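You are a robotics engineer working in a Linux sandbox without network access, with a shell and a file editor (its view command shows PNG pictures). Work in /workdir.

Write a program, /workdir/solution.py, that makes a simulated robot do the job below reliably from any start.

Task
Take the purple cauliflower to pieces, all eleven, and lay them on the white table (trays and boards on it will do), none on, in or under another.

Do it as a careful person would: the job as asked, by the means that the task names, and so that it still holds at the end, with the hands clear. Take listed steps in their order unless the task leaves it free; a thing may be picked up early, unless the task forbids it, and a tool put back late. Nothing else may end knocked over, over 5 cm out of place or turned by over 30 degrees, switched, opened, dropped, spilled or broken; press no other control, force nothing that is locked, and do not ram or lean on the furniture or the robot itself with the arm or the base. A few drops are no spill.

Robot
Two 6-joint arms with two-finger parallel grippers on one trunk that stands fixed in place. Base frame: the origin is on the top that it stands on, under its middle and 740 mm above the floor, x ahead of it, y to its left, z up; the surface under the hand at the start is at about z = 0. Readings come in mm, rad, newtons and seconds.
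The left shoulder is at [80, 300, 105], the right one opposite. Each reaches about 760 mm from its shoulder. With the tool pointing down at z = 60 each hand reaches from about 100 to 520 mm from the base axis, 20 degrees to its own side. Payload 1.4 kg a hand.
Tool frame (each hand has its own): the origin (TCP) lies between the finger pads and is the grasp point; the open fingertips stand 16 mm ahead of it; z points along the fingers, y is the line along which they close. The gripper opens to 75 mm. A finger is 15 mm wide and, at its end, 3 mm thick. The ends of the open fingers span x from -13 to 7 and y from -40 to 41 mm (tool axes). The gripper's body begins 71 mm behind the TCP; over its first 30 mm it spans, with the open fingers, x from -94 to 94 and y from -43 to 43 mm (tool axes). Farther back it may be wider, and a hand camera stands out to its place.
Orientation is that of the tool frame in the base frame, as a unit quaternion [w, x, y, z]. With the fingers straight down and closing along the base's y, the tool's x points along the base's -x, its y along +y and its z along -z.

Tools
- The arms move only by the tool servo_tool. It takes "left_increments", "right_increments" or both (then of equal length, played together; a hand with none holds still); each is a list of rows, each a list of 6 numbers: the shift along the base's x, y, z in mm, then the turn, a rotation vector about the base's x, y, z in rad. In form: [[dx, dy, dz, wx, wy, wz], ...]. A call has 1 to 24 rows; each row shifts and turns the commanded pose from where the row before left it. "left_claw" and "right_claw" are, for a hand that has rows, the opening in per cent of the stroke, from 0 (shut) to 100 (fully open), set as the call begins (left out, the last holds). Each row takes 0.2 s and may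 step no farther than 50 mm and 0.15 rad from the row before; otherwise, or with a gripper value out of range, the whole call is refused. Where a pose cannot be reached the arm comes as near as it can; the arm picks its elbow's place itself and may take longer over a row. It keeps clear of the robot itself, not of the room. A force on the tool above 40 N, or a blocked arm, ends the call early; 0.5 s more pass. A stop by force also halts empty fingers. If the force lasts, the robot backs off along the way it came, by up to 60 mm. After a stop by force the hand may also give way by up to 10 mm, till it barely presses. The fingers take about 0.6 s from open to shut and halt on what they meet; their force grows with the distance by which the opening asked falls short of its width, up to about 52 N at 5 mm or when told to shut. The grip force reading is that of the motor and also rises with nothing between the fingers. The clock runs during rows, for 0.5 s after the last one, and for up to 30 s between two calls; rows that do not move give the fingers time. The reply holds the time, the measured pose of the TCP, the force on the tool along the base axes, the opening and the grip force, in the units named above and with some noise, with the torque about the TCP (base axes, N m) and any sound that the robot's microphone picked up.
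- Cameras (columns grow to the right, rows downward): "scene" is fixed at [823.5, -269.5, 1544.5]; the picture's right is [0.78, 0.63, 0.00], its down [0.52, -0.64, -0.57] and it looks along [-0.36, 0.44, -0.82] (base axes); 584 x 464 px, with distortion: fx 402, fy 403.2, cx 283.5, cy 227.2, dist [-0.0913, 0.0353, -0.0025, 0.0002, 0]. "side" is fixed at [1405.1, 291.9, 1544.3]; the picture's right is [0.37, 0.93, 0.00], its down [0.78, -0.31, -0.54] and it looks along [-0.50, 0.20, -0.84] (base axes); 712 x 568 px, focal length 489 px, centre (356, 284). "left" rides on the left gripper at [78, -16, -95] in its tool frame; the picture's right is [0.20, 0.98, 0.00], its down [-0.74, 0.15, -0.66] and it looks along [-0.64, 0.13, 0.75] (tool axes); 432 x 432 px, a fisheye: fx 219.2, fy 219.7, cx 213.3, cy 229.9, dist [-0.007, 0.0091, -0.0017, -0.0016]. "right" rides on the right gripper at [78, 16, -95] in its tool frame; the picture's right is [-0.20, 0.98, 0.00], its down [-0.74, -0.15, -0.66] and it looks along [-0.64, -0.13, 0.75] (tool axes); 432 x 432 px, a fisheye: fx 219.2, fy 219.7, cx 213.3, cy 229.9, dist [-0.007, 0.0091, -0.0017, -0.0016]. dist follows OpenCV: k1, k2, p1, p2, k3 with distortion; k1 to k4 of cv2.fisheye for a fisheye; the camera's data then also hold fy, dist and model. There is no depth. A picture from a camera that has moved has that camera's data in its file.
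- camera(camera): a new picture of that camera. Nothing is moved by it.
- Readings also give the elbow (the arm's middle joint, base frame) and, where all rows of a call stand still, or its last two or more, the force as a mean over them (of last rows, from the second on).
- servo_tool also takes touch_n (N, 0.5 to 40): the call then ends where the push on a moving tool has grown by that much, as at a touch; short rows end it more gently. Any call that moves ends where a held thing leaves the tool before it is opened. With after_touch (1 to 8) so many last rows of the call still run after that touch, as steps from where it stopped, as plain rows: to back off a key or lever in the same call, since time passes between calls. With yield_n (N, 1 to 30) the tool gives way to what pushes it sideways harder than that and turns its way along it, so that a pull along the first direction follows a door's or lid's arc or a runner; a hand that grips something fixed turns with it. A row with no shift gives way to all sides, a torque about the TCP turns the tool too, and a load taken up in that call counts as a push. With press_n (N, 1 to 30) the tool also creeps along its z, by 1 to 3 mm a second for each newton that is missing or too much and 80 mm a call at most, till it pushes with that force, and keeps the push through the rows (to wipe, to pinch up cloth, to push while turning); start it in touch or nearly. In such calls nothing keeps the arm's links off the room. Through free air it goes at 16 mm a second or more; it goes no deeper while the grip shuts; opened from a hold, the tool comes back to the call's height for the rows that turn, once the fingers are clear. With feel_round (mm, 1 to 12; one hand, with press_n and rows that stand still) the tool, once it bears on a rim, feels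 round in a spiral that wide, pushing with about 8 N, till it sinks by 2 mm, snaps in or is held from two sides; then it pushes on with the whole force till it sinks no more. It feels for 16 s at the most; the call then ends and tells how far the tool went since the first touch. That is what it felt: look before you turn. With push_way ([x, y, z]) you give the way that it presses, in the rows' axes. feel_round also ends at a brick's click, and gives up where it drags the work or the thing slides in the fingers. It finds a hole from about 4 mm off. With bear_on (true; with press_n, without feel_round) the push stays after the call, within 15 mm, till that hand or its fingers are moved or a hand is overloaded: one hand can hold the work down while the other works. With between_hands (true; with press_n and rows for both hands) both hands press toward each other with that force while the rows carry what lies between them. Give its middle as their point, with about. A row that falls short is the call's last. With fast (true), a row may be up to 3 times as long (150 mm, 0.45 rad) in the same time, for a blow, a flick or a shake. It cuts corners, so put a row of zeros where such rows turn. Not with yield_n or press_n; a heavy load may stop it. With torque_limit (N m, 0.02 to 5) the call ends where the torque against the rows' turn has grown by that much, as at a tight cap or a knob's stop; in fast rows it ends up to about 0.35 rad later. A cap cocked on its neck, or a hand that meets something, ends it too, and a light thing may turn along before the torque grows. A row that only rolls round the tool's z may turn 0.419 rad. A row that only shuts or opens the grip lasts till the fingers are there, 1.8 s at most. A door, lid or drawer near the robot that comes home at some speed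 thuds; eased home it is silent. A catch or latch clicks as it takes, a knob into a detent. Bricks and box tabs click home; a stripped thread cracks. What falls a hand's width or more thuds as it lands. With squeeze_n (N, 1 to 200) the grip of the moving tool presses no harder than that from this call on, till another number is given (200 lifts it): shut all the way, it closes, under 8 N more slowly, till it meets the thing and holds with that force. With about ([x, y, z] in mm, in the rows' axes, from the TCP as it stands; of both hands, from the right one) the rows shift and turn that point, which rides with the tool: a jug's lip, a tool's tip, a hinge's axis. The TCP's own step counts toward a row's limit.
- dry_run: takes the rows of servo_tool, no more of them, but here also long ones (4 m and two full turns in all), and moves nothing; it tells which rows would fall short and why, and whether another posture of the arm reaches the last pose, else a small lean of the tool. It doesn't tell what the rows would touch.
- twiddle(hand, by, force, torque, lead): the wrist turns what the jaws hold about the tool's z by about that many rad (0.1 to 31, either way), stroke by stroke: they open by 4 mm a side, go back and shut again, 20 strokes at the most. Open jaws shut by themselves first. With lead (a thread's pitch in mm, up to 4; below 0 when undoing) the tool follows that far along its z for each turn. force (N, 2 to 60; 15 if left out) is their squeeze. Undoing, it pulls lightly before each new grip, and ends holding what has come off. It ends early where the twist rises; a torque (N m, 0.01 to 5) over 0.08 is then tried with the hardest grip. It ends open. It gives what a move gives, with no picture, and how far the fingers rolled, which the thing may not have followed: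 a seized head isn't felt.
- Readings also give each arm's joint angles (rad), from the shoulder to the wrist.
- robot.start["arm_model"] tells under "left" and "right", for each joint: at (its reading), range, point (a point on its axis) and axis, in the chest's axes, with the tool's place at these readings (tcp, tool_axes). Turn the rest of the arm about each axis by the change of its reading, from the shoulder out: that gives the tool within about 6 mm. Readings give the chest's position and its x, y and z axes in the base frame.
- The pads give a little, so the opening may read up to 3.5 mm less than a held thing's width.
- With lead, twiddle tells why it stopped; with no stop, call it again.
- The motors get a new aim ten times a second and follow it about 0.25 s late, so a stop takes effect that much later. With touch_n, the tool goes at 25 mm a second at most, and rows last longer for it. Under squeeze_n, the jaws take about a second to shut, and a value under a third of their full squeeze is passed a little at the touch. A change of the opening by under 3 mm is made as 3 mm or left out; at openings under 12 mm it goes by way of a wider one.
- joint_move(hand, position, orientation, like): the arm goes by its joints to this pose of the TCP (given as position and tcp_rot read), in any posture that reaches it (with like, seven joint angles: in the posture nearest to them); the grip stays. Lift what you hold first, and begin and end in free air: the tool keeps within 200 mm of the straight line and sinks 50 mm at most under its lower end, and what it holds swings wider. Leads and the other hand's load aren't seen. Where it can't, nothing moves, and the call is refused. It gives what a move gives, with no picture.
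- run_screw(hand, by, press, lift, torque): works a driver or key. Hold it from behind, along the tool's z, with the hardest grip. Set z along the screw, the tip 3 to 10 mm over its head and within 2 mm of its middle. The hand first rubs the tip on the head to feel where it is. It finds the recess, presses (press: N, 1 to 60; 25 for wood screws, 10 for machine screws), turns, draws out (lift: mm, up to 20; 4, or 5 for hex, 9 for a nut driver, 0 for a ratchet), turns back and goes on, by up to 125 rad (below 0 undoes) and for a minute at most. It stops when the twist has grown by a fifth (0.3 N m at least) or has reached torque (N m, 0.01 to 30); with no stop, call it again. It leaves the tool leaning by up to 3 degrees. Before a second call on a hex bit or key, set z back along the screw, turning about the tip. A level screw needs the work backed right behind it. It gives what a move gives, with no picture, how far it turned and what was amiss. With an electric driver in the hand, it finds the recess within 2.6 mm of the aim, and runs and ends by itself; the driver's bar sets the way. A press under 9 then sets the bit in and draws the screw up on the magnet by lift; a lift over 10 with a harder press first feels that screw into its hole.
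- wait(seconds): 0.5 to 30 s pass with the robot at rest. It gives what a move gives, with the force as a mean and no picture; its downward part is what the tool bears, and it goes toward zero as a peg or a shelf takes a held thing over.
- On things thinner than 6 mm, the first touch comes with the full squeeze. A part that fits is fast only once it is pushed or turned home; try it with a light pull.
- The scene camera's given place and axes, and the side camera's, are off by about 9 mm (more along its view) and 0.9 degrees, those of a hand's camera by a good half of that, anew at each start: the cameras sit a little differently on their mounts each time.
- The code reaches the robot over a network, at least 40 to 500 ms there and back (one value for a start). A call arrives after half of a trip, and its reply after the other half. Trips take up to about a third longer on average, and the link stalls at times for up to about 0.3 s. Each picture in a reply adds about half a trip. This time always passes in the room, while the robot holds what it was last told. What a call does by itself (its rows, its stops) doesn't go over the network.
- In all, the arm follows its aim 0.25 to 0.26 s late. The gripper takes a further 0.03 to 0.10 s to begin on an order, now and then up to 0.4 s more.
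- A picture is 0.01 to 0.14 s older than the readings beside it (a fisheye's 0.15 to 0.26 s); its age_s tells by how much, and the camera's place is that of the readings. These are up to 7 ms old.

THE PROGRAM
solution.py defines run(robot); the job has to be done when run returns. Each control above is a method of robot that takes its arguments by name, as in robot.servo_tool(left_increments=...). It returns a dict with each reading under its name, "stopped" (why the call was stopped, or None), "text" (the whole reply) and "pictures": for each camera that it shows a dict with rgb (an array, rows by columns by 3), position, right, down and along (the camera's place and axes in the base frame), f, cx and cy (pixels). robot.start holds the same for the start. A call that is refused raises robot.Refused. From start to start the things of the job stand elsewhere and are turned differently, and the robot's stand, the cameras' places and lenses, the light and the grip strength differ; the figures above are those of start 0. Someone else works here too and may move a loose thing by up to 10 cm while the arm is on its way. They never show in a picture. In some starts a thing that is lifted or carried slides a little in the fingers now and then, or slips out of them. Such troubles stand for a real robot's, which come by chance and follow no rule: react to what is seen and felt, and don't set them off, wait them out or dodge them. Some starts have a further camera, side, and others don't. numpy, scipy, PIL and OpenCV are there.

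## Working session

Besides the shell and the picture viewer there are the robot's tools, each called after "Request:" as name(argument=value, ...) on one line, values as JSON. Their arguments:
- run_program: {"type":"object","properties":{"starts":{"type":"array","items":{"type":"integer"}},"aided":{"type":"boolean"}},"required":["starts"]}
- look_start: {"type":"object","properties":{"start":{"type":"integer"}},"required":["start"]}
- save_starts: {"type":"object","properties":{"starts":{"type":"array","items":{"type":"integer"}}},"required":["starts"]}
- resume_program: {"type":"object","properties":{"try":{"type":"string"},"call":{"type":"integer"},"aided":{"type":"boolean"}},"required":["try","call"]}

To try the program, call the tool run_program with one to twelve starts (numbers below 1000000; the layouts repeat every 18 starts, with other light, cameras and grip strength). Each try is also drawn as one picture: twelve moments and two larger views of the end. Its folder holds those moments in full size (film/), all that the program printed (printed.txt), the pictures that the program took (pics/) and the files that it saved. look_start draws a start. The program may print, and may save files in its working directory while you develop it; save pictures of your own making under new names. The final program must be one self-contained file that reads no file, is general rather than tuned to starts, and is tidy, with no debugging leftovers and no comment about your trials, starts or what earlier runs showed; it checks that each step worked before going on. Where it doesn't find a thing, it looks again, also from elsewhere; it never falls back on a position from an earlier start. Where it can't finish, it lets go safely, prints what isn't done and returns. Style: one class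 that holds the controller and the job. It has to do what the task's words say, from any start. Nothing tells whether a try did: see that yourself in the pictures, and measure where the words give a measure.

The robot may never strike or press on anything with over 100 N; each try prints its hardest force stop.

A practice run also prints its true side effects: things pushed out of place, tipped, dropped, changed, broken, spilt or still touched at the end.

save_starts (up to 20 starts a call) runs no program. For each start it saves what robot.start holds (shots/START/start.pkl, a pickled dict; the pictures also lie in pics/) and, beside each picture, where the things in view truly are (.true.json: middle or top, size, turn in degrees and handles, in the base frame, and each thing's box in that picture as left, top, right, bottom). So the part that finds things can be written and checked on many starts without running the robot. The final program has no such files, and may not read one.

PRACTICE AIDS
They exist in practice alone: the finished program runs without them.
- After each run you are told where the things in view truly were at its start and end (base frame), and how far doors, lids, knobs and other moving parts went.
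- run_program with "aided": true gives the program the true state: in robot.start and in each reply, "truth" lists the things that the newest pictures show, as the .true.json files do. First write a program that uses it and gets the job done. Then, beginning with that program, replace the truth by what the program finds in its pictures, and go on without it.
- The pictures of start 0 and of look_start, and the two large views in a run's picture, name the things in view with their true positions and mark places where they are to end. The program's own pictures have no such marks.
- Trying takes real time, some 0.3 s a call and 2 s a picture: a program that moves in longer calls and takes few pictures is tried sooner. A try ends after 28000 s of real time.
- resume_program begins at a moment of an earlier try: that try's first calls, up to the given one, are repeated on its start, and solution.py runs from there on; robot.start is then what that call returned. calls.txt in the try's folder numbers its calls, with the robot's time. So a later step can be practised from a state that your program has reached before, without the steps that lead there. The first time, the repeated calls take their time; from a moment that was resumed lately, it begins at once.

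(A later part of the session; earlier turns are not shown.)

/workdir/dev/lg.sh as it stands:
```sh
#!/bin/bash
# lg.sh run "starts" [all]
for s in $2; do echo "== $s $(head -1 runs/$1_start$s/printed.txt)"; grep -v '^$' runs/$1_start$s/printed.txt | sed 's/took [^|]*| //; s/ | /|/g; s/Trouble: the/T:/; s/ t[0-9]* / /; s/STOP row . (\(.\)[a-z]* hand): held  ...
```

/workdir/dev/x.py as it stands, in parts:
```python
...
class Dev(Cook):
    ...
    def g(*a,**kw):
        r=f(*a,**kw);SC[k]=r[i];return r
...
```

```bash
cd /workdir; cat > dev/keepb.sh <<'E'
#!/bin/bash
mkdir -p tmp/b$1; for d in runs/$1_start*; do k=$(head -1 $d/printed.txt | cut -d' ' -f2); cp tmp/f_$k.pkl tmp/m_$k.png tmp/b$1/ 2>/dev/null; echo -n "${d##*start} $k, "; done; echo
E
bash dev/keepb.sh 137; cat > dev/lg2.sh <<'E'
#!/bin/bash
# like lg.sh all, but leaves out the steps that went plainly well
W=${W:-420} bash dev/lg.sh $1 "$2" all | grep -v '^key' | grep -vE "^@[0-9]+ [A-K]+: ([lr]0[^|]*\|)?hold [^|]*\|st[^|]*\|[A-J][lr] [^|]*\|([lr]0[^|!]*\|)?[^|]*g[0-9]+\|(w1[^|]*\|)*(g[0-9]+\|)?(SECURE\|hold [^|]*\|)?<pop>\|(w1[^|]*\|g[0-9]+\|)?\+F[^|]*\|(new [^|]*\|)?lay [^|]*\|$" | grep -vE "^@0 .*True.*cal|^@8 .*<pop>.*lay|^@[0-9]+ K: (INSPECT\|[hH][^|]*\|st1[^|]*\|0.00\|)?$|Kl f0.0 s1\|[^|]*\|g3.\|hold [^|]*\|$|: G[lr] f[^|]*\|[^|]*\|g2.\|[lr]0[^|]*\|$"
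E
bash dev/lg2.sh 137 "66 67 68 69 70 71 72 73 74 75 76 77"
```

```text
66 d8986, 67 d6396, 68 d4264, 69 d5170, 70 d4338, 71 d5727, 72 d5180, 73 d5037, 74 d5131, 75 d4308, 76 d6001, 77 d5995, 
== 66 key d8986
@38 ABCEFGHIJK: Gl f1.8 s1 c4|-16,-12,71/8,-12,76 g22|Trouble: a pose is out of reach
@58 ABCEFGHIJK: new 319,-85|id l 319,-85,30 True 0.82 340,-104,11 yaw-172 up -0.01,0.01,1.00|
@62 ABCEFGHIJK: Gl f1.8 s1 c2|-14,-7,70/9,-7,75 g21|g19|l0.17 5,24,2 9° |
@84 ABCEFGHIJK: st1 312,-4,113 up1.0|Kr f0.0 s-1|16,-15,-2/16,-15,39 g38|g37|hold 0.48 -1,1,1 0,0,0° g36.8|
@109 ABCEFGHIJK: INSPECT|hold 0.43 -1,2,1 -1,0,-1° g36.8|st1 380,-4,81 up0.9|0.74|
@179 ACEFHIJK: r0.29!|HOLD 0.29 0,2,0 1,1,-2° g36.5|st9 334,-28,177 up0.2|Il f0.4 s-1|-32,-18,22/-6,-17,34 g25|g23|SECURE|HOLD 0.77 8,0,-3 0,2,-3° g34.9|hold 0.76 0,0,0 4,0,-2° g36.3|<pop>|+F19 (17:17) g22,36|lay 567,210|
@232 ACEFHJK: hold 0.76 0,0,0 5,0,-3° g36.3|st9 235,-45,344 up0.9|Hl f1.0 s1|-5,-44,1/-5,-44,54 g51|<pop>|g38|<pop, thud>|+F27 (25:21) g37,36|lay 354,168|
@272 ACEFJK: INSPECT|hold 0.45 2,0,-2 4,1,-2° g35.9|st1 276,0,87 up0.9|CENSUS ACEFK|0.66|
@382 AK: hold 0.62 6,-2,-7 2,7,-10° g35.3|st6 352,2,181 up0.7|Al f0.4 s-1|54,-12,4/53,-12,34 g28|g26|<pop>|+F19 (17:18) g26,35|TRAVEL l 1.06,-0.28,1.89,0.25,2.46,-0.66 now 1.06,-0.28,1.89,0.25,2.46,-0.66 want 1.31,0.19,1.75,0.71,1.57,0.01 other 0.46,0.28,1.78,0.74,0.55,0.98 ["left joints allow a turn about the tool's z of: [1.396, -2.793]", "right joints allow a turn about the tool's z of: [1.047, -3.142]", 'heard: p
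@407 K: lay 162,-101|
@424 K: lay 585,-208|
END @433 cpu80 K
== 67 key d6396
@8 ABCDEFGHIJK: Dl f0.0 s1 c0|T: fingers met nothing
@27 ABCDEFGHIJK: new 196,18|id l 196,18,30 True 0.66 165,-5,12 yaw101 up 0.00,-0.00,1.00|
@31 ABCDEFGHIJK: Dl f0.4 s1 c1|23,-37,70/20,-1,78 g34|w10 22,-32,63 g34|w12 16,-25,61 g34|w12 10,-18,58 g34|w13 2,-9,54 g34|w14 -8,-2,52 g34|<pop>|<snap>|w16 -12,11,47 g35|<pop>|w18 -24,23,45 g34|l0.42 2,1,-4 16° |T: topmost floret is still fast
@72 ABCDEFGHIJK: new 180,-23 67,-40|id l 180,-23,30 True 0.60 145,-51,13 yaw96 up 0.00,-0.00,1.00|
@76 ABCDEFGHIJK: Dl f0.4 s1 c1|CENSUS ABCEFGHIJK|T: head is not as it was
@82 ABCEFGHIJK: new 180,-24 67,-40|id l 180,-24,30 True 0.73 146,-51,11 yaw96 up -0.01,-0.01,1.00|
@110 ABCEFGHIJK: st1 366,-14,106 up1.0|Kl f0.0 s1|T: fingers met nothing
@134 ABCEFGHIJK: r0.44 5,-5,3 12° |st1 375,-12,95 up1.0|Kl f0.0 s1|9,20,4/10,16,35 g28|T: grip is too shallow
STOP row 17 (left hand): force on tool passed its limit at 63 N (readings are from after stop)|TRAVEL l 0.42,0.66,2.31,-1.52,0.80,1.71 now 0.29,-0.47,2.67,0.31,1.92,1.63 want -0.03,-0.26,1.70,0.85,1.56,0.01 other 0.47,0.23,1.49,1.06,1.21,1.81 ["left joints allow a turn about the tool's z of: [4.014, -0.349]", 'stops so far: 1, the hardest at 63 N', 'stopped in row 17 (left hand): the force on the tool passed its limi
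@160 ABCEFGHIJK: r0.39!|r0.19 -5,-17,5 19° |st1 392,-31,110 up1.0|Kl f0.0 s1|TRAVEL l 0.30,-0.53,2.71,0.27,1.92,1.62 now 0.30,-0.53,2.71,0.27,1.92,1.62 want None other 0.43,0.22,1.47,1.05,1.14,1.84 ['taken']|Trouble: a pose is out of reach
@190 ABCEFGHIJK: INSPECT|hold 0.69 -2,-2,0 -1,-1,0° g36.6|st1 380,8,90 up0.9|0.70|
@267 ACEFHIJK: hold 0.70 -4,-1,0 0,-3,-3° g36.0|st7 168,52,189 up0.6|Ir f0.0 s1|-32,-19,21/-3,-18,34 g29|g24|LEFTr|+F23 (21:17) g0,36|T: floret slipped out of the fingers
@300 ACEFHIJK: INSPECT|hold 0.62 -2,-2,-1 0,3,-3° g36.0|st1 249,4,87 up0.9|0.67|
@341 ACEFHJK: hold 0.58 -2,-1,-1 -3,5,-2° g36.0|st8 487,-5,343 up0.8|Hr f1.0 s-1|<pop>|-6,-44,5/-7,-44,51 g43|g39|<pop, thud>|+F21 (19:22) g39,33|lay 347,-243|
@379 ACEFJK: INSPECT|l0.44 5,5,9 23° |HOLD 0.44 -1,3,-3 -21,19,2° g33.2|st1 435,-6,82 up1.0|CENSUS ACEFK|0.57|
@387 ACEFK: HOLD 0.55 0,1,-6 -18,22,1° g33.2|st6 432,22,93 up0.4|Er f0.0 s1|3,-47,42/32,-24,49 g35|g30|SECURE|LEFTl|l0.71 0,-13,-12 27° |HOLD 0.71 -18,-23,-15 -35,2,27° g0.0|HOLD 0.71 -32,-10,-28 -35,6,36° g0.0|T: hold on the core is not sound
TRAVEL l 0.33,0.94,1.05,1.35,0.03,-1.67 now -0.10,-0.53,2.17,0.63,1.40,0.25 want -0.04,-0.24,1.68,0.85,1.56,-0.01 other 0.93,-0.05,2.42,-0.36,1.77,-1.44 ["left joints allow a turn about the tool's z of: [2.443, -1.745]", 'stops so far: 1, the hardest at 63 N']|T: arm did not arrive
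@436 ACEFK: 
END @436 cpu98 ACEFK
== 68 key d4264
@60 ABCEFGHIJK: st1 388,-18,107 up1.0|Kl f0.0 s1|T: fingers met nothing
@85 ABCEFGHIJK: r0.58 -2,-11,4 15° |st1 398,-25,103 up1.0|Kl f0.0 s1|T: fingers met nothing
@110 ABCEFGHIJK: r0.64 2,-14,-3 15° |st1 389,-23,100 up1.0|Kl f0.0 s1|TRAVEL l -0.05,-0.26,1.74,0.90,1.54,0.01 now -0.05,-0.26,1.74,0.90,1.54,0.01 want None other 0.48,0.15,1.56,1.08,1.27,1.82 ['taken']|Trouble: a pose is out of reach
@114 ABCEFGHIJK: r0.72 0,-7,2 10° |st1 438,-37,118 up1.0|Kl f0.0 s1|TRAVEL l -0.05,-0.26,1.73,0.91,1.54,0.00 now -0.05,-0.26,1.73,0.91,1.54,0.00 want None other 0.37,0.22,1.46,1.05,1.15,1.85 ['taken']|Trouble: a pose is out of reach
@143 ABCEFGHIJK: INSPECT|hold 0.68 0,-2,-1 -1,0,0° g37.1|st1 369,-4,82 up0.9|0.64|
@259 ACEFHJK: hold 0.50 0,0,5 -3,17,-2° g35.7|st8 383,7,259 up0.9|Hr f1.0 s-1|<pop>|-3,-43,2/-3,-44,49 g43|g38|<pop, thud, thud>|+F21 (19:20) g38,35|new 472,-175|lay 534,-106|
@296 ACEFJK: INSPECT|HOLD 0.50 1,3,3 -13,18,1° g35.3|st1 354,-1,75 up0.9|CENSUS ACEFK|0.59|
@304 ACEFK: HOLD 0.67 2,1,1 -9,20,-1° g35.3|st6 438,29,103 up0.3|Er f0.0 s1|5,-46,42/35,-23,49 g35|g30|SECURE|HOLD 0.80 8,-3,-3 -1,0,-2° g37.1|hold 0.84 1,-2,-3 -1,0,0° g36.8|<pop>|+F19 (17:18) g30,37|lay 373,-132|
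@475 K: lay 325,258|
END @484 cpu84 K
== 69 key d5170
@43 ABCEFGHIJK: Gr f0.4 s-1 c1|r0.41!|-15,-14,69/11,-14,75 g23|g21|r0.44 4,-4,-4 4° |
@65 ABCEFGHIJK: st1 367,-14,108 up1.0|Kl f0.0 s1|T: fingers met nothing
@116 ABCEFGHIJK: INSPECT|hold 0.63 -1,-2,1 0,0,0° g37.0|st1 300,6,82 up0.9|0.72|
@228 ACEFHJK: hold 0.73 -5,0,0 -3,-9,-5° g36.3|st9 312,0,177 up0.3|Hr f1.0 s1|-6,-43,1/-6,-43,54 g50|g49|SECURE|<pop>|l0.41!|l0.24!|HOLD 0.48 3,2,0 -4,-20,0° g37.7|LEFTr|<thud>|+F19 (17:18) g0,0|T: floret slipped out of the fingers
@274 ACEFHJK: new 372,-25 340,-189|id l 372,-25,30 True 0.62 432,4,-2 yaw-81 up 0.04,0.06,1.00|
@278 ACEFHJK: Sl f6.1 s-1 c32|CENSUS ACEFHK|T: head is not as it was
@286 ACEFHK: new 372,-25|id l 372,-25,30 True 0.72 427,9,-1 yaw-76 up 0.06,0.01,1.00|
@290 ACEFHK: T: head is out of reach
@290 ACEFHK: new 372,-24 340,-188|id l 372,-24,30 True 0.71 428,8,-1 yaw-76 up 0.05,0.02,1.00|
@294 ACEFHK: T: head is out of reach
@294 ACEFHK: new 372,-25|id l 372,-25,30 True 0.77 429,7,-2 yaw-77 up 0.04,0.01,1.00|
@298 ACEFHK: T: head is out of reach
@298 ACEFHK: new 371,-24 340,-188|id l 371,-24,30 True 0.81 430,7,0 yaw-78 up 0.03,0.04,1.00|
@302 ACEFHK: T: head is out of reach
@302 ACEFHK: new 371,-24 340,-189|id l 371,-24,30 True 0.81 429,7,-1 yaw-77 up 0.05,0.03,1.00|
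@306 ACEFHK: T: head is out of reach
@306 ACEFHK: 
END @306 cpu82 ACEFHK
== 70 key d4338
@37 ABCEFGHIJK: Gr f1.8 s-1 c2|r0.48 1,3,6 0° |-13,-20,67/14,-20,74 g24|g22|r0.43 8,-6,0 3° |
@60 ABCEFGHIJK: r0.41!|r0.34!|st1 390,-17,106 up1.0|Kl f0.0 s1|T: fingers met nothing
@112 ABCEFGHIJK: INSPECT|hold 0.59 0,-3,0 0,0,-1° g37.2|st1 273,2,85 up0.9|0.68|
@191 ACEFHIJK: hold 0.76 -1,-2,1 -2,-2,-1° g36.6|st10 365,18,156 up0.5|Ir f0.0 s1|-32,-18,21/-2,-18,36 g30|g24|LEFTr|+F21 (19:16) g0,37|T: floret slipped out of the fingers
@224 ACEFHIJK: INSPECT|hold 0.67 -1,-1,1 -2,-1,-3° g36.6|st1 289,4,84 up0.9|0.64|
@266 ACEFHJK: hold 0.66 -1,-1,0 -3,-2,-4° g36.3|st9 545,35,242 up0.7|Hr f1.0 s-1|-6,-43,-1/-6,-44,51 g49|<pop>|g38|+F21 (19:22) g38,36|STOP row 10 (left hand): held thing left tool|<thud>|TRAVEL r 0.18,0.78,0.80,0.77,0.68,1.60 now 0.16,0.38,1.10,0.56,1.06,1.07 want 0.39,-0.05,2.03,0.70,1.55,-0.00 other 0.30,0.57,1.49,0.44,0.67,1.81 ["right joints allow a turn about the tool's z of: [0.873, -3.142]", 'heard: thud', 's
@302 ACEFJK: lay 413,-156|
@309 ACEFJK: new 426,-205|new 493,-188|id r 493,-188,30 False 0.35|Trouble: no place to look from
@323 ACEFJK: new 431,-225|new 425,-201|new 491,-186|id r 491,-186,30 False 0.34|Trouble: no place to look from
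@336 ACEFJK: new 430,-224|new 425,-202|new 492,-187|id r 492,-187,30 False 0.32|Trouble: no place to look from
@349 ACEFJK: new 430,-224|new 425,-200|new 492,-187|id r 492,-187,30 False 0.33|Trouble: no place to look from
@362 ACEFJK: new 430,-225|new 425,-202|new 492,-187|id r 492,-187,30 False 0.32|Trouble: no place to look from
@375 ACEFJK: 
END @375 cpu88 ACEFJK
== 71 key d5727
@163 ACEFHIJK: l0.75 -10,-3,0 17° |HOLD 0.75 -6,-2,-4 -2,-20,-2° g36.8|st8 414,2,159 up0.6|Ir f0.4 s1|-32,-16,22/-2,-15,35 g30|g25|SECURE|hold 0.78 1,-2,0 0,1,0° g36.8|<pop>|+F19 (17:18) g23,37|lay 559,-235|
@207 ACEFHJK: hold 0.73 1,-2,-1 -3,0,1° g36.5|st8 486,-3,335 up0.7|Hr f1.0 s-1|<pop>|-4,-44,3/-4,-44,49 g43|g38|<pop, thud>|+F21 (19:22) g39,36|new 412,-268|lay 319,-139|
@245 ACEFJK: INSPECT|l0.61 5,1,3 7° |HOLD 0.61 5,0,-3 -7,7,1° g36.1|st1 479,-4,89 up0.9|CENSUS ACEFK|0.55|
@361 AK: HOLD 0.54 2,4,-6 -20,4,-1° g34.2|st5 309,41,124 up0.2|Ar f0.0 s1|57,-13,0/56,-13,31 g27|g25|SECURE|hold 0.77 0,-2,-2 0,0,1° g37.8|<pop>|+F19 (17:19) g25,37|lay 217,-139|
@410 K: lay 427,233|
END @419 cpu64 K
== 72 key d5180
@8 ABCDEFGHIJK: TURN|Dl f7.1 s-1 c15|29,-40,76/26,-3,84 g35|l0.70 -7,10,-1 11° |yaw-105|
@27 ABCDEFGHIJK: TURN|Dr f1.8 s1 c93|29,-36,68/25,-1,76 g32|<pop>|r0.72 16,-16,3 11° |yaw-157|
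@49 ABCDEFGHIJK: Dl f0.4 s-1 c1|20,-33,65/17,2,73 g33|w10 20,-31,54 g32|l0.65 -3,6,-28 3° |lay 385,251|
@80 ABCEFGHIJK: Gl f1.8 s1 c2|-11,-11,79/9,-11,84 g18|LEFTl|T: grip is too shallow
@103 ABCEFGHIJK: new 407,24|id l 407,24,30 True 0.81 434,5,12 yaw-170 up -0.01,0.02,1.00|
@108 ABCEFGHIJK: Gl f1.8 s1 c2|-12,-14,72/12,-14,78 g22|g19|l0.16 15,15,2 7° |
@130 ABCEFGHIJK: st1 297,5,112 up1.0|Kr f0.0 s-1|16,-17,-1/16,-17,40 g38|g37|HOLD 0.71 -3,2,5 0,-1,-1° g37.0|SECURE|hold 0.72 2,2,-1 -1,1,-1° g36.2|
@166 ABCEFGHIJK: INSPECT|hold 0.72 2,1,-1 -1,1,0° g36.2|st1 327,0,73 up0.9|0.69|
@273 ACEFHJK: hold 0.71 3,1,-3 3,10,-4° g35.8|st9 449,47,142 up0.2|Hl f2.1 s-1|-3,-45,1/-3,-45,54 g49|<pop>|g39|STOP row 16 (right hand): held thing left tool|<thud>|+F14 (10:11) wig g32,0|l0.63 7,3,0 8° |T: core slipped out of the fingers
@303 ACEFHJK: st1 411,18,154 up0.0|Kr f0.0 s-1|r0.37!|T: head is not where it was
@313 ACEFHJK: st1 373,5,152 up-0.1|Kr f0.0 s-1|r0.67 -19,-18,-3 31° |T: head is not as it was
@322 ACEFHJK: st1 387,9,150 up-0.1|Kr f0.0 s-1|r0.43 -3,27,19 6° |r0.24!|r0.38!|T: fingers met nothing
@344 ACEFHJK: st1 371,5,147 up-0.1|Kr f0.0 s-1|r0.24!|r0.22!|T: fingers met nothing
@365 ACEFHJK: 
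END @365 cpu80 ACEFHJK
== 73 key d5037
@59 ABCEFGHIJK: st1 367,-16,107 up1.0|Kl f0.0 s1|l0.66 2,-7,5 2° |T: fingers met nothing
@110 ABCEFGHIJK: INSPECT|hold 0.66 -1,-2,-3 -3,0,0° g36.4|TRAVEL l 0.43,0.59,2.35,-1.50,0.72,1.81 now 0.26,-0.28,2.35,0.70,0.98,0.80 want 0.46,0.07,2.45,-0.42,0.66,1.28 other -0.09,-0.23,1.67,0.92,1.47,-0.09 ["left joints allow a turn about the tool's z of: [3.142, -1.222]"]|T: arm did not arrive
@114 ABCEFGHIJK: INSPECT|hold 0.66 -2,-2,-4 -2,0,-1° g36.4|st1 239,8,87 up0.9|0.66|
@120 ABCEFGHIJK: hold 0.76 -2,-2,-3 -3,0,-1° g36.4|st6 258,32,207 up0.7|Gr f0.4 s1|-14,-19,66/12,-19,73 g24|g22|SECURE|HOLD 0.67 2,-2,-5 0,0,0° g37.1|hold 0.67 1,-2,0 0,0,1° g37.1|<pop>|+F19 (17:18) g21,37|lay 424,-238|
@205 ACEFHIJK: hold 0.76 2,-2,1 -4,7,1° g36.5|st10 206,44,205 up0.7|Ir f0.0 s1|-33,-20,24/-3,-19,39 g31|g24|LEFTr|+F21 (19:18) g0,36|T: floret slipped out of the fingers
@237 ACEFHIJK: INSPECT|hold 0.63 3,-1,0 -4,9,0° g36.5|st1 249,5,96 up0.9|0.59|
@280 ACEFHJK: hold 0.66 3,0,-1 -10,8,0° g36.2|st7 475,46,274 up0.6|Hr f1.0 s-1|-5,-43,1/-5,-44,54 g50|<pop>|g39|<pop>|+F21 (19:24) g38,35|new 261,-212|lay 345,-135|
@317 ACEFJK: INSPECT|HOLD 0.52 4,2,-4 -19,12,2° g34.6|st1 451,1,70 up0.9|CENSUS ACEFK|0.52|
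@325 ACEFK: HOLD 0.64 3,2,-3 -19,12,2° g34.6|st6 438,33,91 up0.4|Er f0.0 s1|4,-48,41/34,-25,48 g35|g30|SECURE|l0.74 -7,1,1 1° |hold 0.74 1,-3,-4 2,1,-1° g37.6|<pop>|+F21 (19:20) g30,37|new 397,-115|lay 460,-51|
@486 K: new 402,7|lay 399,230|
END @494 cpu92 K
== 74 key d5131
@190 ACEFHJK: hold 0.67 -1,-1,-1 -3,-6,-3° g34.3|st10 282,23,237 up0.4|Hr f1.0 s1|-1,-43,0/-1,-44,53 g50|<pop>|g39|<pop, thud>|+F10 (8:7) wig g38,34|lay 572,-249|
@223 ACEFJK: INSPECT|HOLD 0.49 2,-1,-2 -6,-2,-2° g34.3|st1 379,3,77 up1.0|CENSUS ACEFK|0.66|
@231 ACEFK: hold 0.56 1,-1,-1 -4,-2,-4° g34.3|st7 311,32,214 up0.7|Er f0.0 s1|5,-45,39/35,-22,47 g35|g30|SECURE|HOLD 0.58 -1,-1,1 -3,0,0° g34.3|HOLD 0.60 0,-2,-3 -4,1,0° g33.8|<pop>|+F14 (8:6) g30,34|lay 276,-152|
@285 ACFK: hold 0.56 -1,-2,-2 -3,0,-1° g33.8|st10 266,36,262 up0.5|Fr f1.8 s1|22,-46,4/22,-46,38 g31|g29|BLOCKEDr|pull False F19 (17:19) g30,34|T: floret does not come off
@318 ACFK: INSPECT|l0.48 -7,-7,-2 14° |HOLD 0.48 -6,-5,-8 -2,-13,5° g33.6|st1 388,4,81 up0.9|0.57|
@324 ACFK: l0.55 6,8,4 15° |hold 0.55 0,-1,-4 -4,1,-2° g33.6|st11 250,43,266 up0.5|Fr f1.8 s1|26,-47,5/26,-47,39 g31|g29|BLOCKEDr|pull False F19 (17:18) g29,33|T: floret does not come off
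@357 ACFK: INSPECT|HOLD 0.44 0,0,-3 -8,1,-2° g33.4|st1 362,5,87 up1.0|0.62|
@362 ACFK: hold 0.54 1,-1,-3 -5,1,-2° g33.4|st12 303,50,242 up0.5|Fr f1.8 s1|r0.41!|T: head is not where it was
@375 ACFK: INSPECT|HOLD 0.47 0,1,-3 -11,2,-1° g33.1|st1 381,3,89 up1.0|0.68|
@382 ACFK: hold 0.58 0,0,-3 -10,2,-2° g33.1|st11 277,20,257 up0.9|Fr f3.5 s-1|r0.38!|18,-46,4/18,-46,38 g30|g29|<pop>|+F23 (21:18) g29,33|new 529,-226|lay 544,-128|
@418 ACK: hold 0.48 -1,1,-2 -13,2,-1° g32.9|st7 465,5,125 up0.1|Cr f0.4 s1|r0.41!|38,-38,1/38,-38,39 g35|g31|<pop>|+F21 (19:18) g31,33|lay 407,-22|
@453 AK: HOLD 0.53 -2,2,-2 -13,1,-1° g32.6|st5 327,25,119 up0.3|Ar f0.0 s1|56,-12,1/56,-12,32 g28|g26|SECURE|hold 0.76 3,-2,2 1,1,-2° g34.8|<pop>|+F23 (21:17) g24,34|new 357,-122|lay 276,-45|
@506 K: lay 399,220|
END @514 cpu85 K
== 75 key d4308
@66 ABCEFGHIJK: st1 377,-27,108 up1.0|Kl f0.0 s1|18,-17,-2/17,-17,39 g38|g37|hold 0.75 0,-3,-3 -1,-2,1° g36.8|<pop>|
@91 ABCEFGHIJK: hold 0.75 0,-2,-3 -3,1,1° g36.4|st5 421,37,207 up0.3|Gr f0.0 s1|-16,-17,59/11,-17,66 g25|g21|<pop, thud>|+F23 (21:19) g19,36|lay 460,-254|
@132 ABCEFHIJK: INSPECT|l0.49 -6,-3,0 10° |HOLD 0.49 -3,-2,-4 -4,-9,-2° g36.1|st1 349,6,79 up0.9|CENSUS ABCEFHJK|0.63|
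@169 ACEFHJK: hold 0.85 -3,-1,-4 -4,-10,-3° g36.1|st8 504,-51,209 up0.5|Hr f1.0 s-1|-10,-42,0/-10,-42,52 g49|<pop>|g38|<pop, thud>|+F21 (19:22) g33,36|new 667,-149|lay 584,-251|
@207 ACEFJK: INSPECT|HOLD 0.47 -2,0,-5 -6,-8,-2° g35.9|st1 511,0,89 up1.0|CENSUS ACEFK|0.71|
@215 ACEFK: hold 0.72 -2,-1,-4 -6,-7,-2° g35.9|st6 216,42,225 up0.8|Er f0.4 s1|5,-48,40/34,-27,47 g33|g30|SECURE|HOLD 0.57 5,-2,-4 0,2,0° g36.0|hold 0.49 -2,0,1 -3,-1,-2° g35.2|<pop>|+F14 (8:7) g30,35|lay 456,-150|
@376 K: lay 491,242|
END @385 cpu62 K
== 76 key d6001
@62 ABCEFGHIJK: st1 375,-12,108 up1.0|Kl f0.0 s1|T: fingers met nothing
@112 ABCEFGHIJK: INSPECT|hold 0.79 0,-3,1 0,1,0° g36.5|st1 306,3,88 up0.9|0.70|
@229 ACEFHJK: hold 0.52 0,-1,3 -1,10,-3° g35.0|st9 418,41,281 up0.9|Hr f1.0 s-1|-7,-43,0/-7,-43,52 g49|<pop>|g39|<pop>|+F21 (19:22) g38,34|lay 537,-112|
@266 ACEFJK: INSPECT|l0.52 0,5,5 13° |HOLD 0.52 -1,2,4 -13,11,4° g34.2|st1 300,-1,88 up1.0|CENSUS ACEFK|0.51|
@435 K: lay 316,249|
END @444 cpu72 K
== 77 key d5995
@8 ABCDEFGHIJK: TURN|Dl f0.4 s1 c0|24,-36,70/21,-1,77 g34|<pop>|yaw108|
@31 ABCDEFGHIJK: Dl f0.4 s1 c1|20,-33,69/17,0,77 g31|w10 12,-26,64 g31|l0.55 -15,7,-36 1° |lay 474,259|
@81 ABCEFGHIJK: r0.50 -1,-7,-3 3° |st1 372,-23,102 up1.0|Kl f0.0 s1|17,-15,-1/17,-15,39 g38|g37|hold 0.63 0,-2,-2 -1,-1,0° g37.0|<pop>|
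@106 ABCEFGHIJK: hold 0.57 0,-1,0 -3,4,0° g37.0|st5 447,41,114 up0.4|Gr f0.0 s1|-13,-21,58/16,-22,66 g27|g23|+F10 (8:1) wig g23,37|lay 458,-253|
@172 ACEFHIJK: hold 0.75 -2,-2,-2 -3,-5,-1° g36.7|st9 373,24,159 up0.5|Ir f0.0 s1|-34,-22,18/0,-22,34 g35|g23|LEFTr|+F21 (19:17) g0,36|T: floret slipped out of the fingers
@205 ACEFHIJK: INSPECT|hold 0.57 -4,0,-1 -2,-3,-6° g36.1|st1 323,2,83 up0.8|0.62|
@210 ACEFHIJK: hold 0.64 -3,-1,-1 -5,-4,-4° g36.1|st10 222,9,213 up0.8|Ir f0.0 s1|-31,-18,22/-1,-18,37 g30|g24|LEFTr|+F23 (21:17) g0,36|T: floret slipped out of the fingers
@243 ACEFHIJK: INSPECT|hold 0.53 -2,0,0 -2,2,-6° g36.1|st1 284,-3,92 up0.9|0.58|
@328 ACEFJK: hold 0.54 6,1,-6 -12,6,2° g35.3|st6 488,14,211 up0.5|Jr f0.0 s-1|CENSUS HACEFK|T: head is not as it was
@339 HACEFK: INSPECT|HOLD 0.43 7,0,-7 -11,6,2° g35.3|st1 420,3,80 up1.0|0.56|
@416 ACFK: HOLD 0.75 4,3,-6 -19,5,4° g34.4|st10 282,32,205 up0.7|Fr f3.5 s-1|16,-47,1/16,-47,35 g31|g29|SECURE|hold 0.62 -1,-1,3 -1,0,1° g36.7|<pop>|+F19 (17:17) g29,36|lay 536,-45|
@538 K: lay 353,234|
END @547 cpu91 K
```

```bash
cd /workdir; ls; ls src dev; wc -l src/*; cat dev/b.sh dev/final.sh
```

```text
dev
pics
runs
shots
solution.py
src
start0
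tmp
dev:
an1.py
an2.py
an3.py
an4.py
an5.py
an6.py
b.sh
base.py
build.sh
c0.pkl
c0D.pkl
c0_B.pkl
c0_B1.pkl
c0_Din.pkl
c0_Dpop.pkl
c0_G1.pkl
c0_hold.pkl
c0_hold2.pkl
c0_holdG.pkl
c0_loneA.pkl
c0_near.pkl
c0_nearH.pkl
c0_noD.pkl
c0_noDB.pkl
c0_offB.pkl
c0_offC.pkl
c0_offE.pkl
c0_offG.pkl
c0_preA.pkl
c0_preE.pkl
c0_preF.pkl
c0_preJ.pkl
c0_zH.pkl
c0_zI.pkl
c0_zJ.pkl
cal.py
cells.pkl
dome.pkl
e1.py
e10.py
e11.py
e12.py
e13.py
e14.py
e15.py
e16.py
e17.py
e18.py
e19.py
e2.py
e20.py
e21.py
e22.py
e23.py
e24.py
e25.py
e26.py
e27.py
e28.py
e29.py
e3.py
e30.py
e31.py
e4.py
e40.py
e41.py
e42.py
e43.py
e44.py
e45.py
e5.py
e6.py
e7.py
e8.py
e9.py
ed.py
f1.py
f10.py
f11.py
f12.py
f13.py
f14.py
f15.py
f2.py
f3.py
f3s.py
f4.py
f5.py
f6.py
f7.py
f8.py
f9.py
face363.pkl
face434.pkl
face_old.py
fake.py
final.sh
fv.py
geo.py
grips_search.py
hull.pkl
hull.py
keepb.sh
kin.py
lastpics.sh
lg.sh
lg2.sh
lib.py
lib2.py
load.py
mktab.py
mktab2.py
mock.py
model.py
mont.py
off.py
pr.sh
rect.pkl
s12_J.pkl
s2_A.pkl
s2_A2.pkl
s2_B.pkl
s2_DE.pkl
s2_Drim.pkl
s2_hold.pkl
s2_noB.pkl
s2_over.pkl
s2_over2.pkl
s2_pop.pkl
s2_pry.pkl
s_B.pkl
s_B2.pkl
s_B8.pkl
s_D.pkl
s_hold.pkl
s_hold7.pkl
src_v1
src_v2
src_v3
src_v3b
st
st1.py
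st2.py
st3.py
st4.py
stereo.pkl
t1.py
t10.py
t11.py
t12.py
t13.py
t2.py
t20.py
t21.py
t22.py
t23.py
t24.py
t25.py
t26.py
t27.py
t28.py
t29.py
t3.py
t30.py
t31.py
t32.py
t33.py
t34.py
t35.py
t36.py
t37.py
t38.py
t39.py
t4.py
t5.py
t6.py
t7.py
t8.py
t9.py
tab.pkl
top.py
views4.pkl
views_all.pkl
vis.py
w184.pkl
w435.pkl
ws.py
x.py
x_old.py

src:
arm.py
ctl.py
face.py
find.py
geom.py
grips.py
head.py
job.py
run.py
shape.py
stage.py
tables.py
vision.py
   137 src/arm.py
   340 src/ctl.py
    89 src/face.py
   137 src/find.py
    74 src/geom.py
    88 src/grips.py
    13 src/head.py
   516 src/job.py
     4 src/run.py
    95 src/shape.py
    47 src/stage.py
    99 src/tables.py
   189 src/vision.py
  1828 total
#!/bin/bash
cd /workdir/src; cat head.py tables.py geom.py shape.py vision.py find.py face.py arm.py grips.py stage.py ctl.py job.py > ../solution.py; cd ../dev; cat x.py "$@" >> ../solution.py
#!/bin/bash
cd /workdir/src; cat head.py tables.py geom.py shape.py vision.py find.py face.py arm.py grips.py stage.py ctl.py job.py run.py > ../solution.py
```

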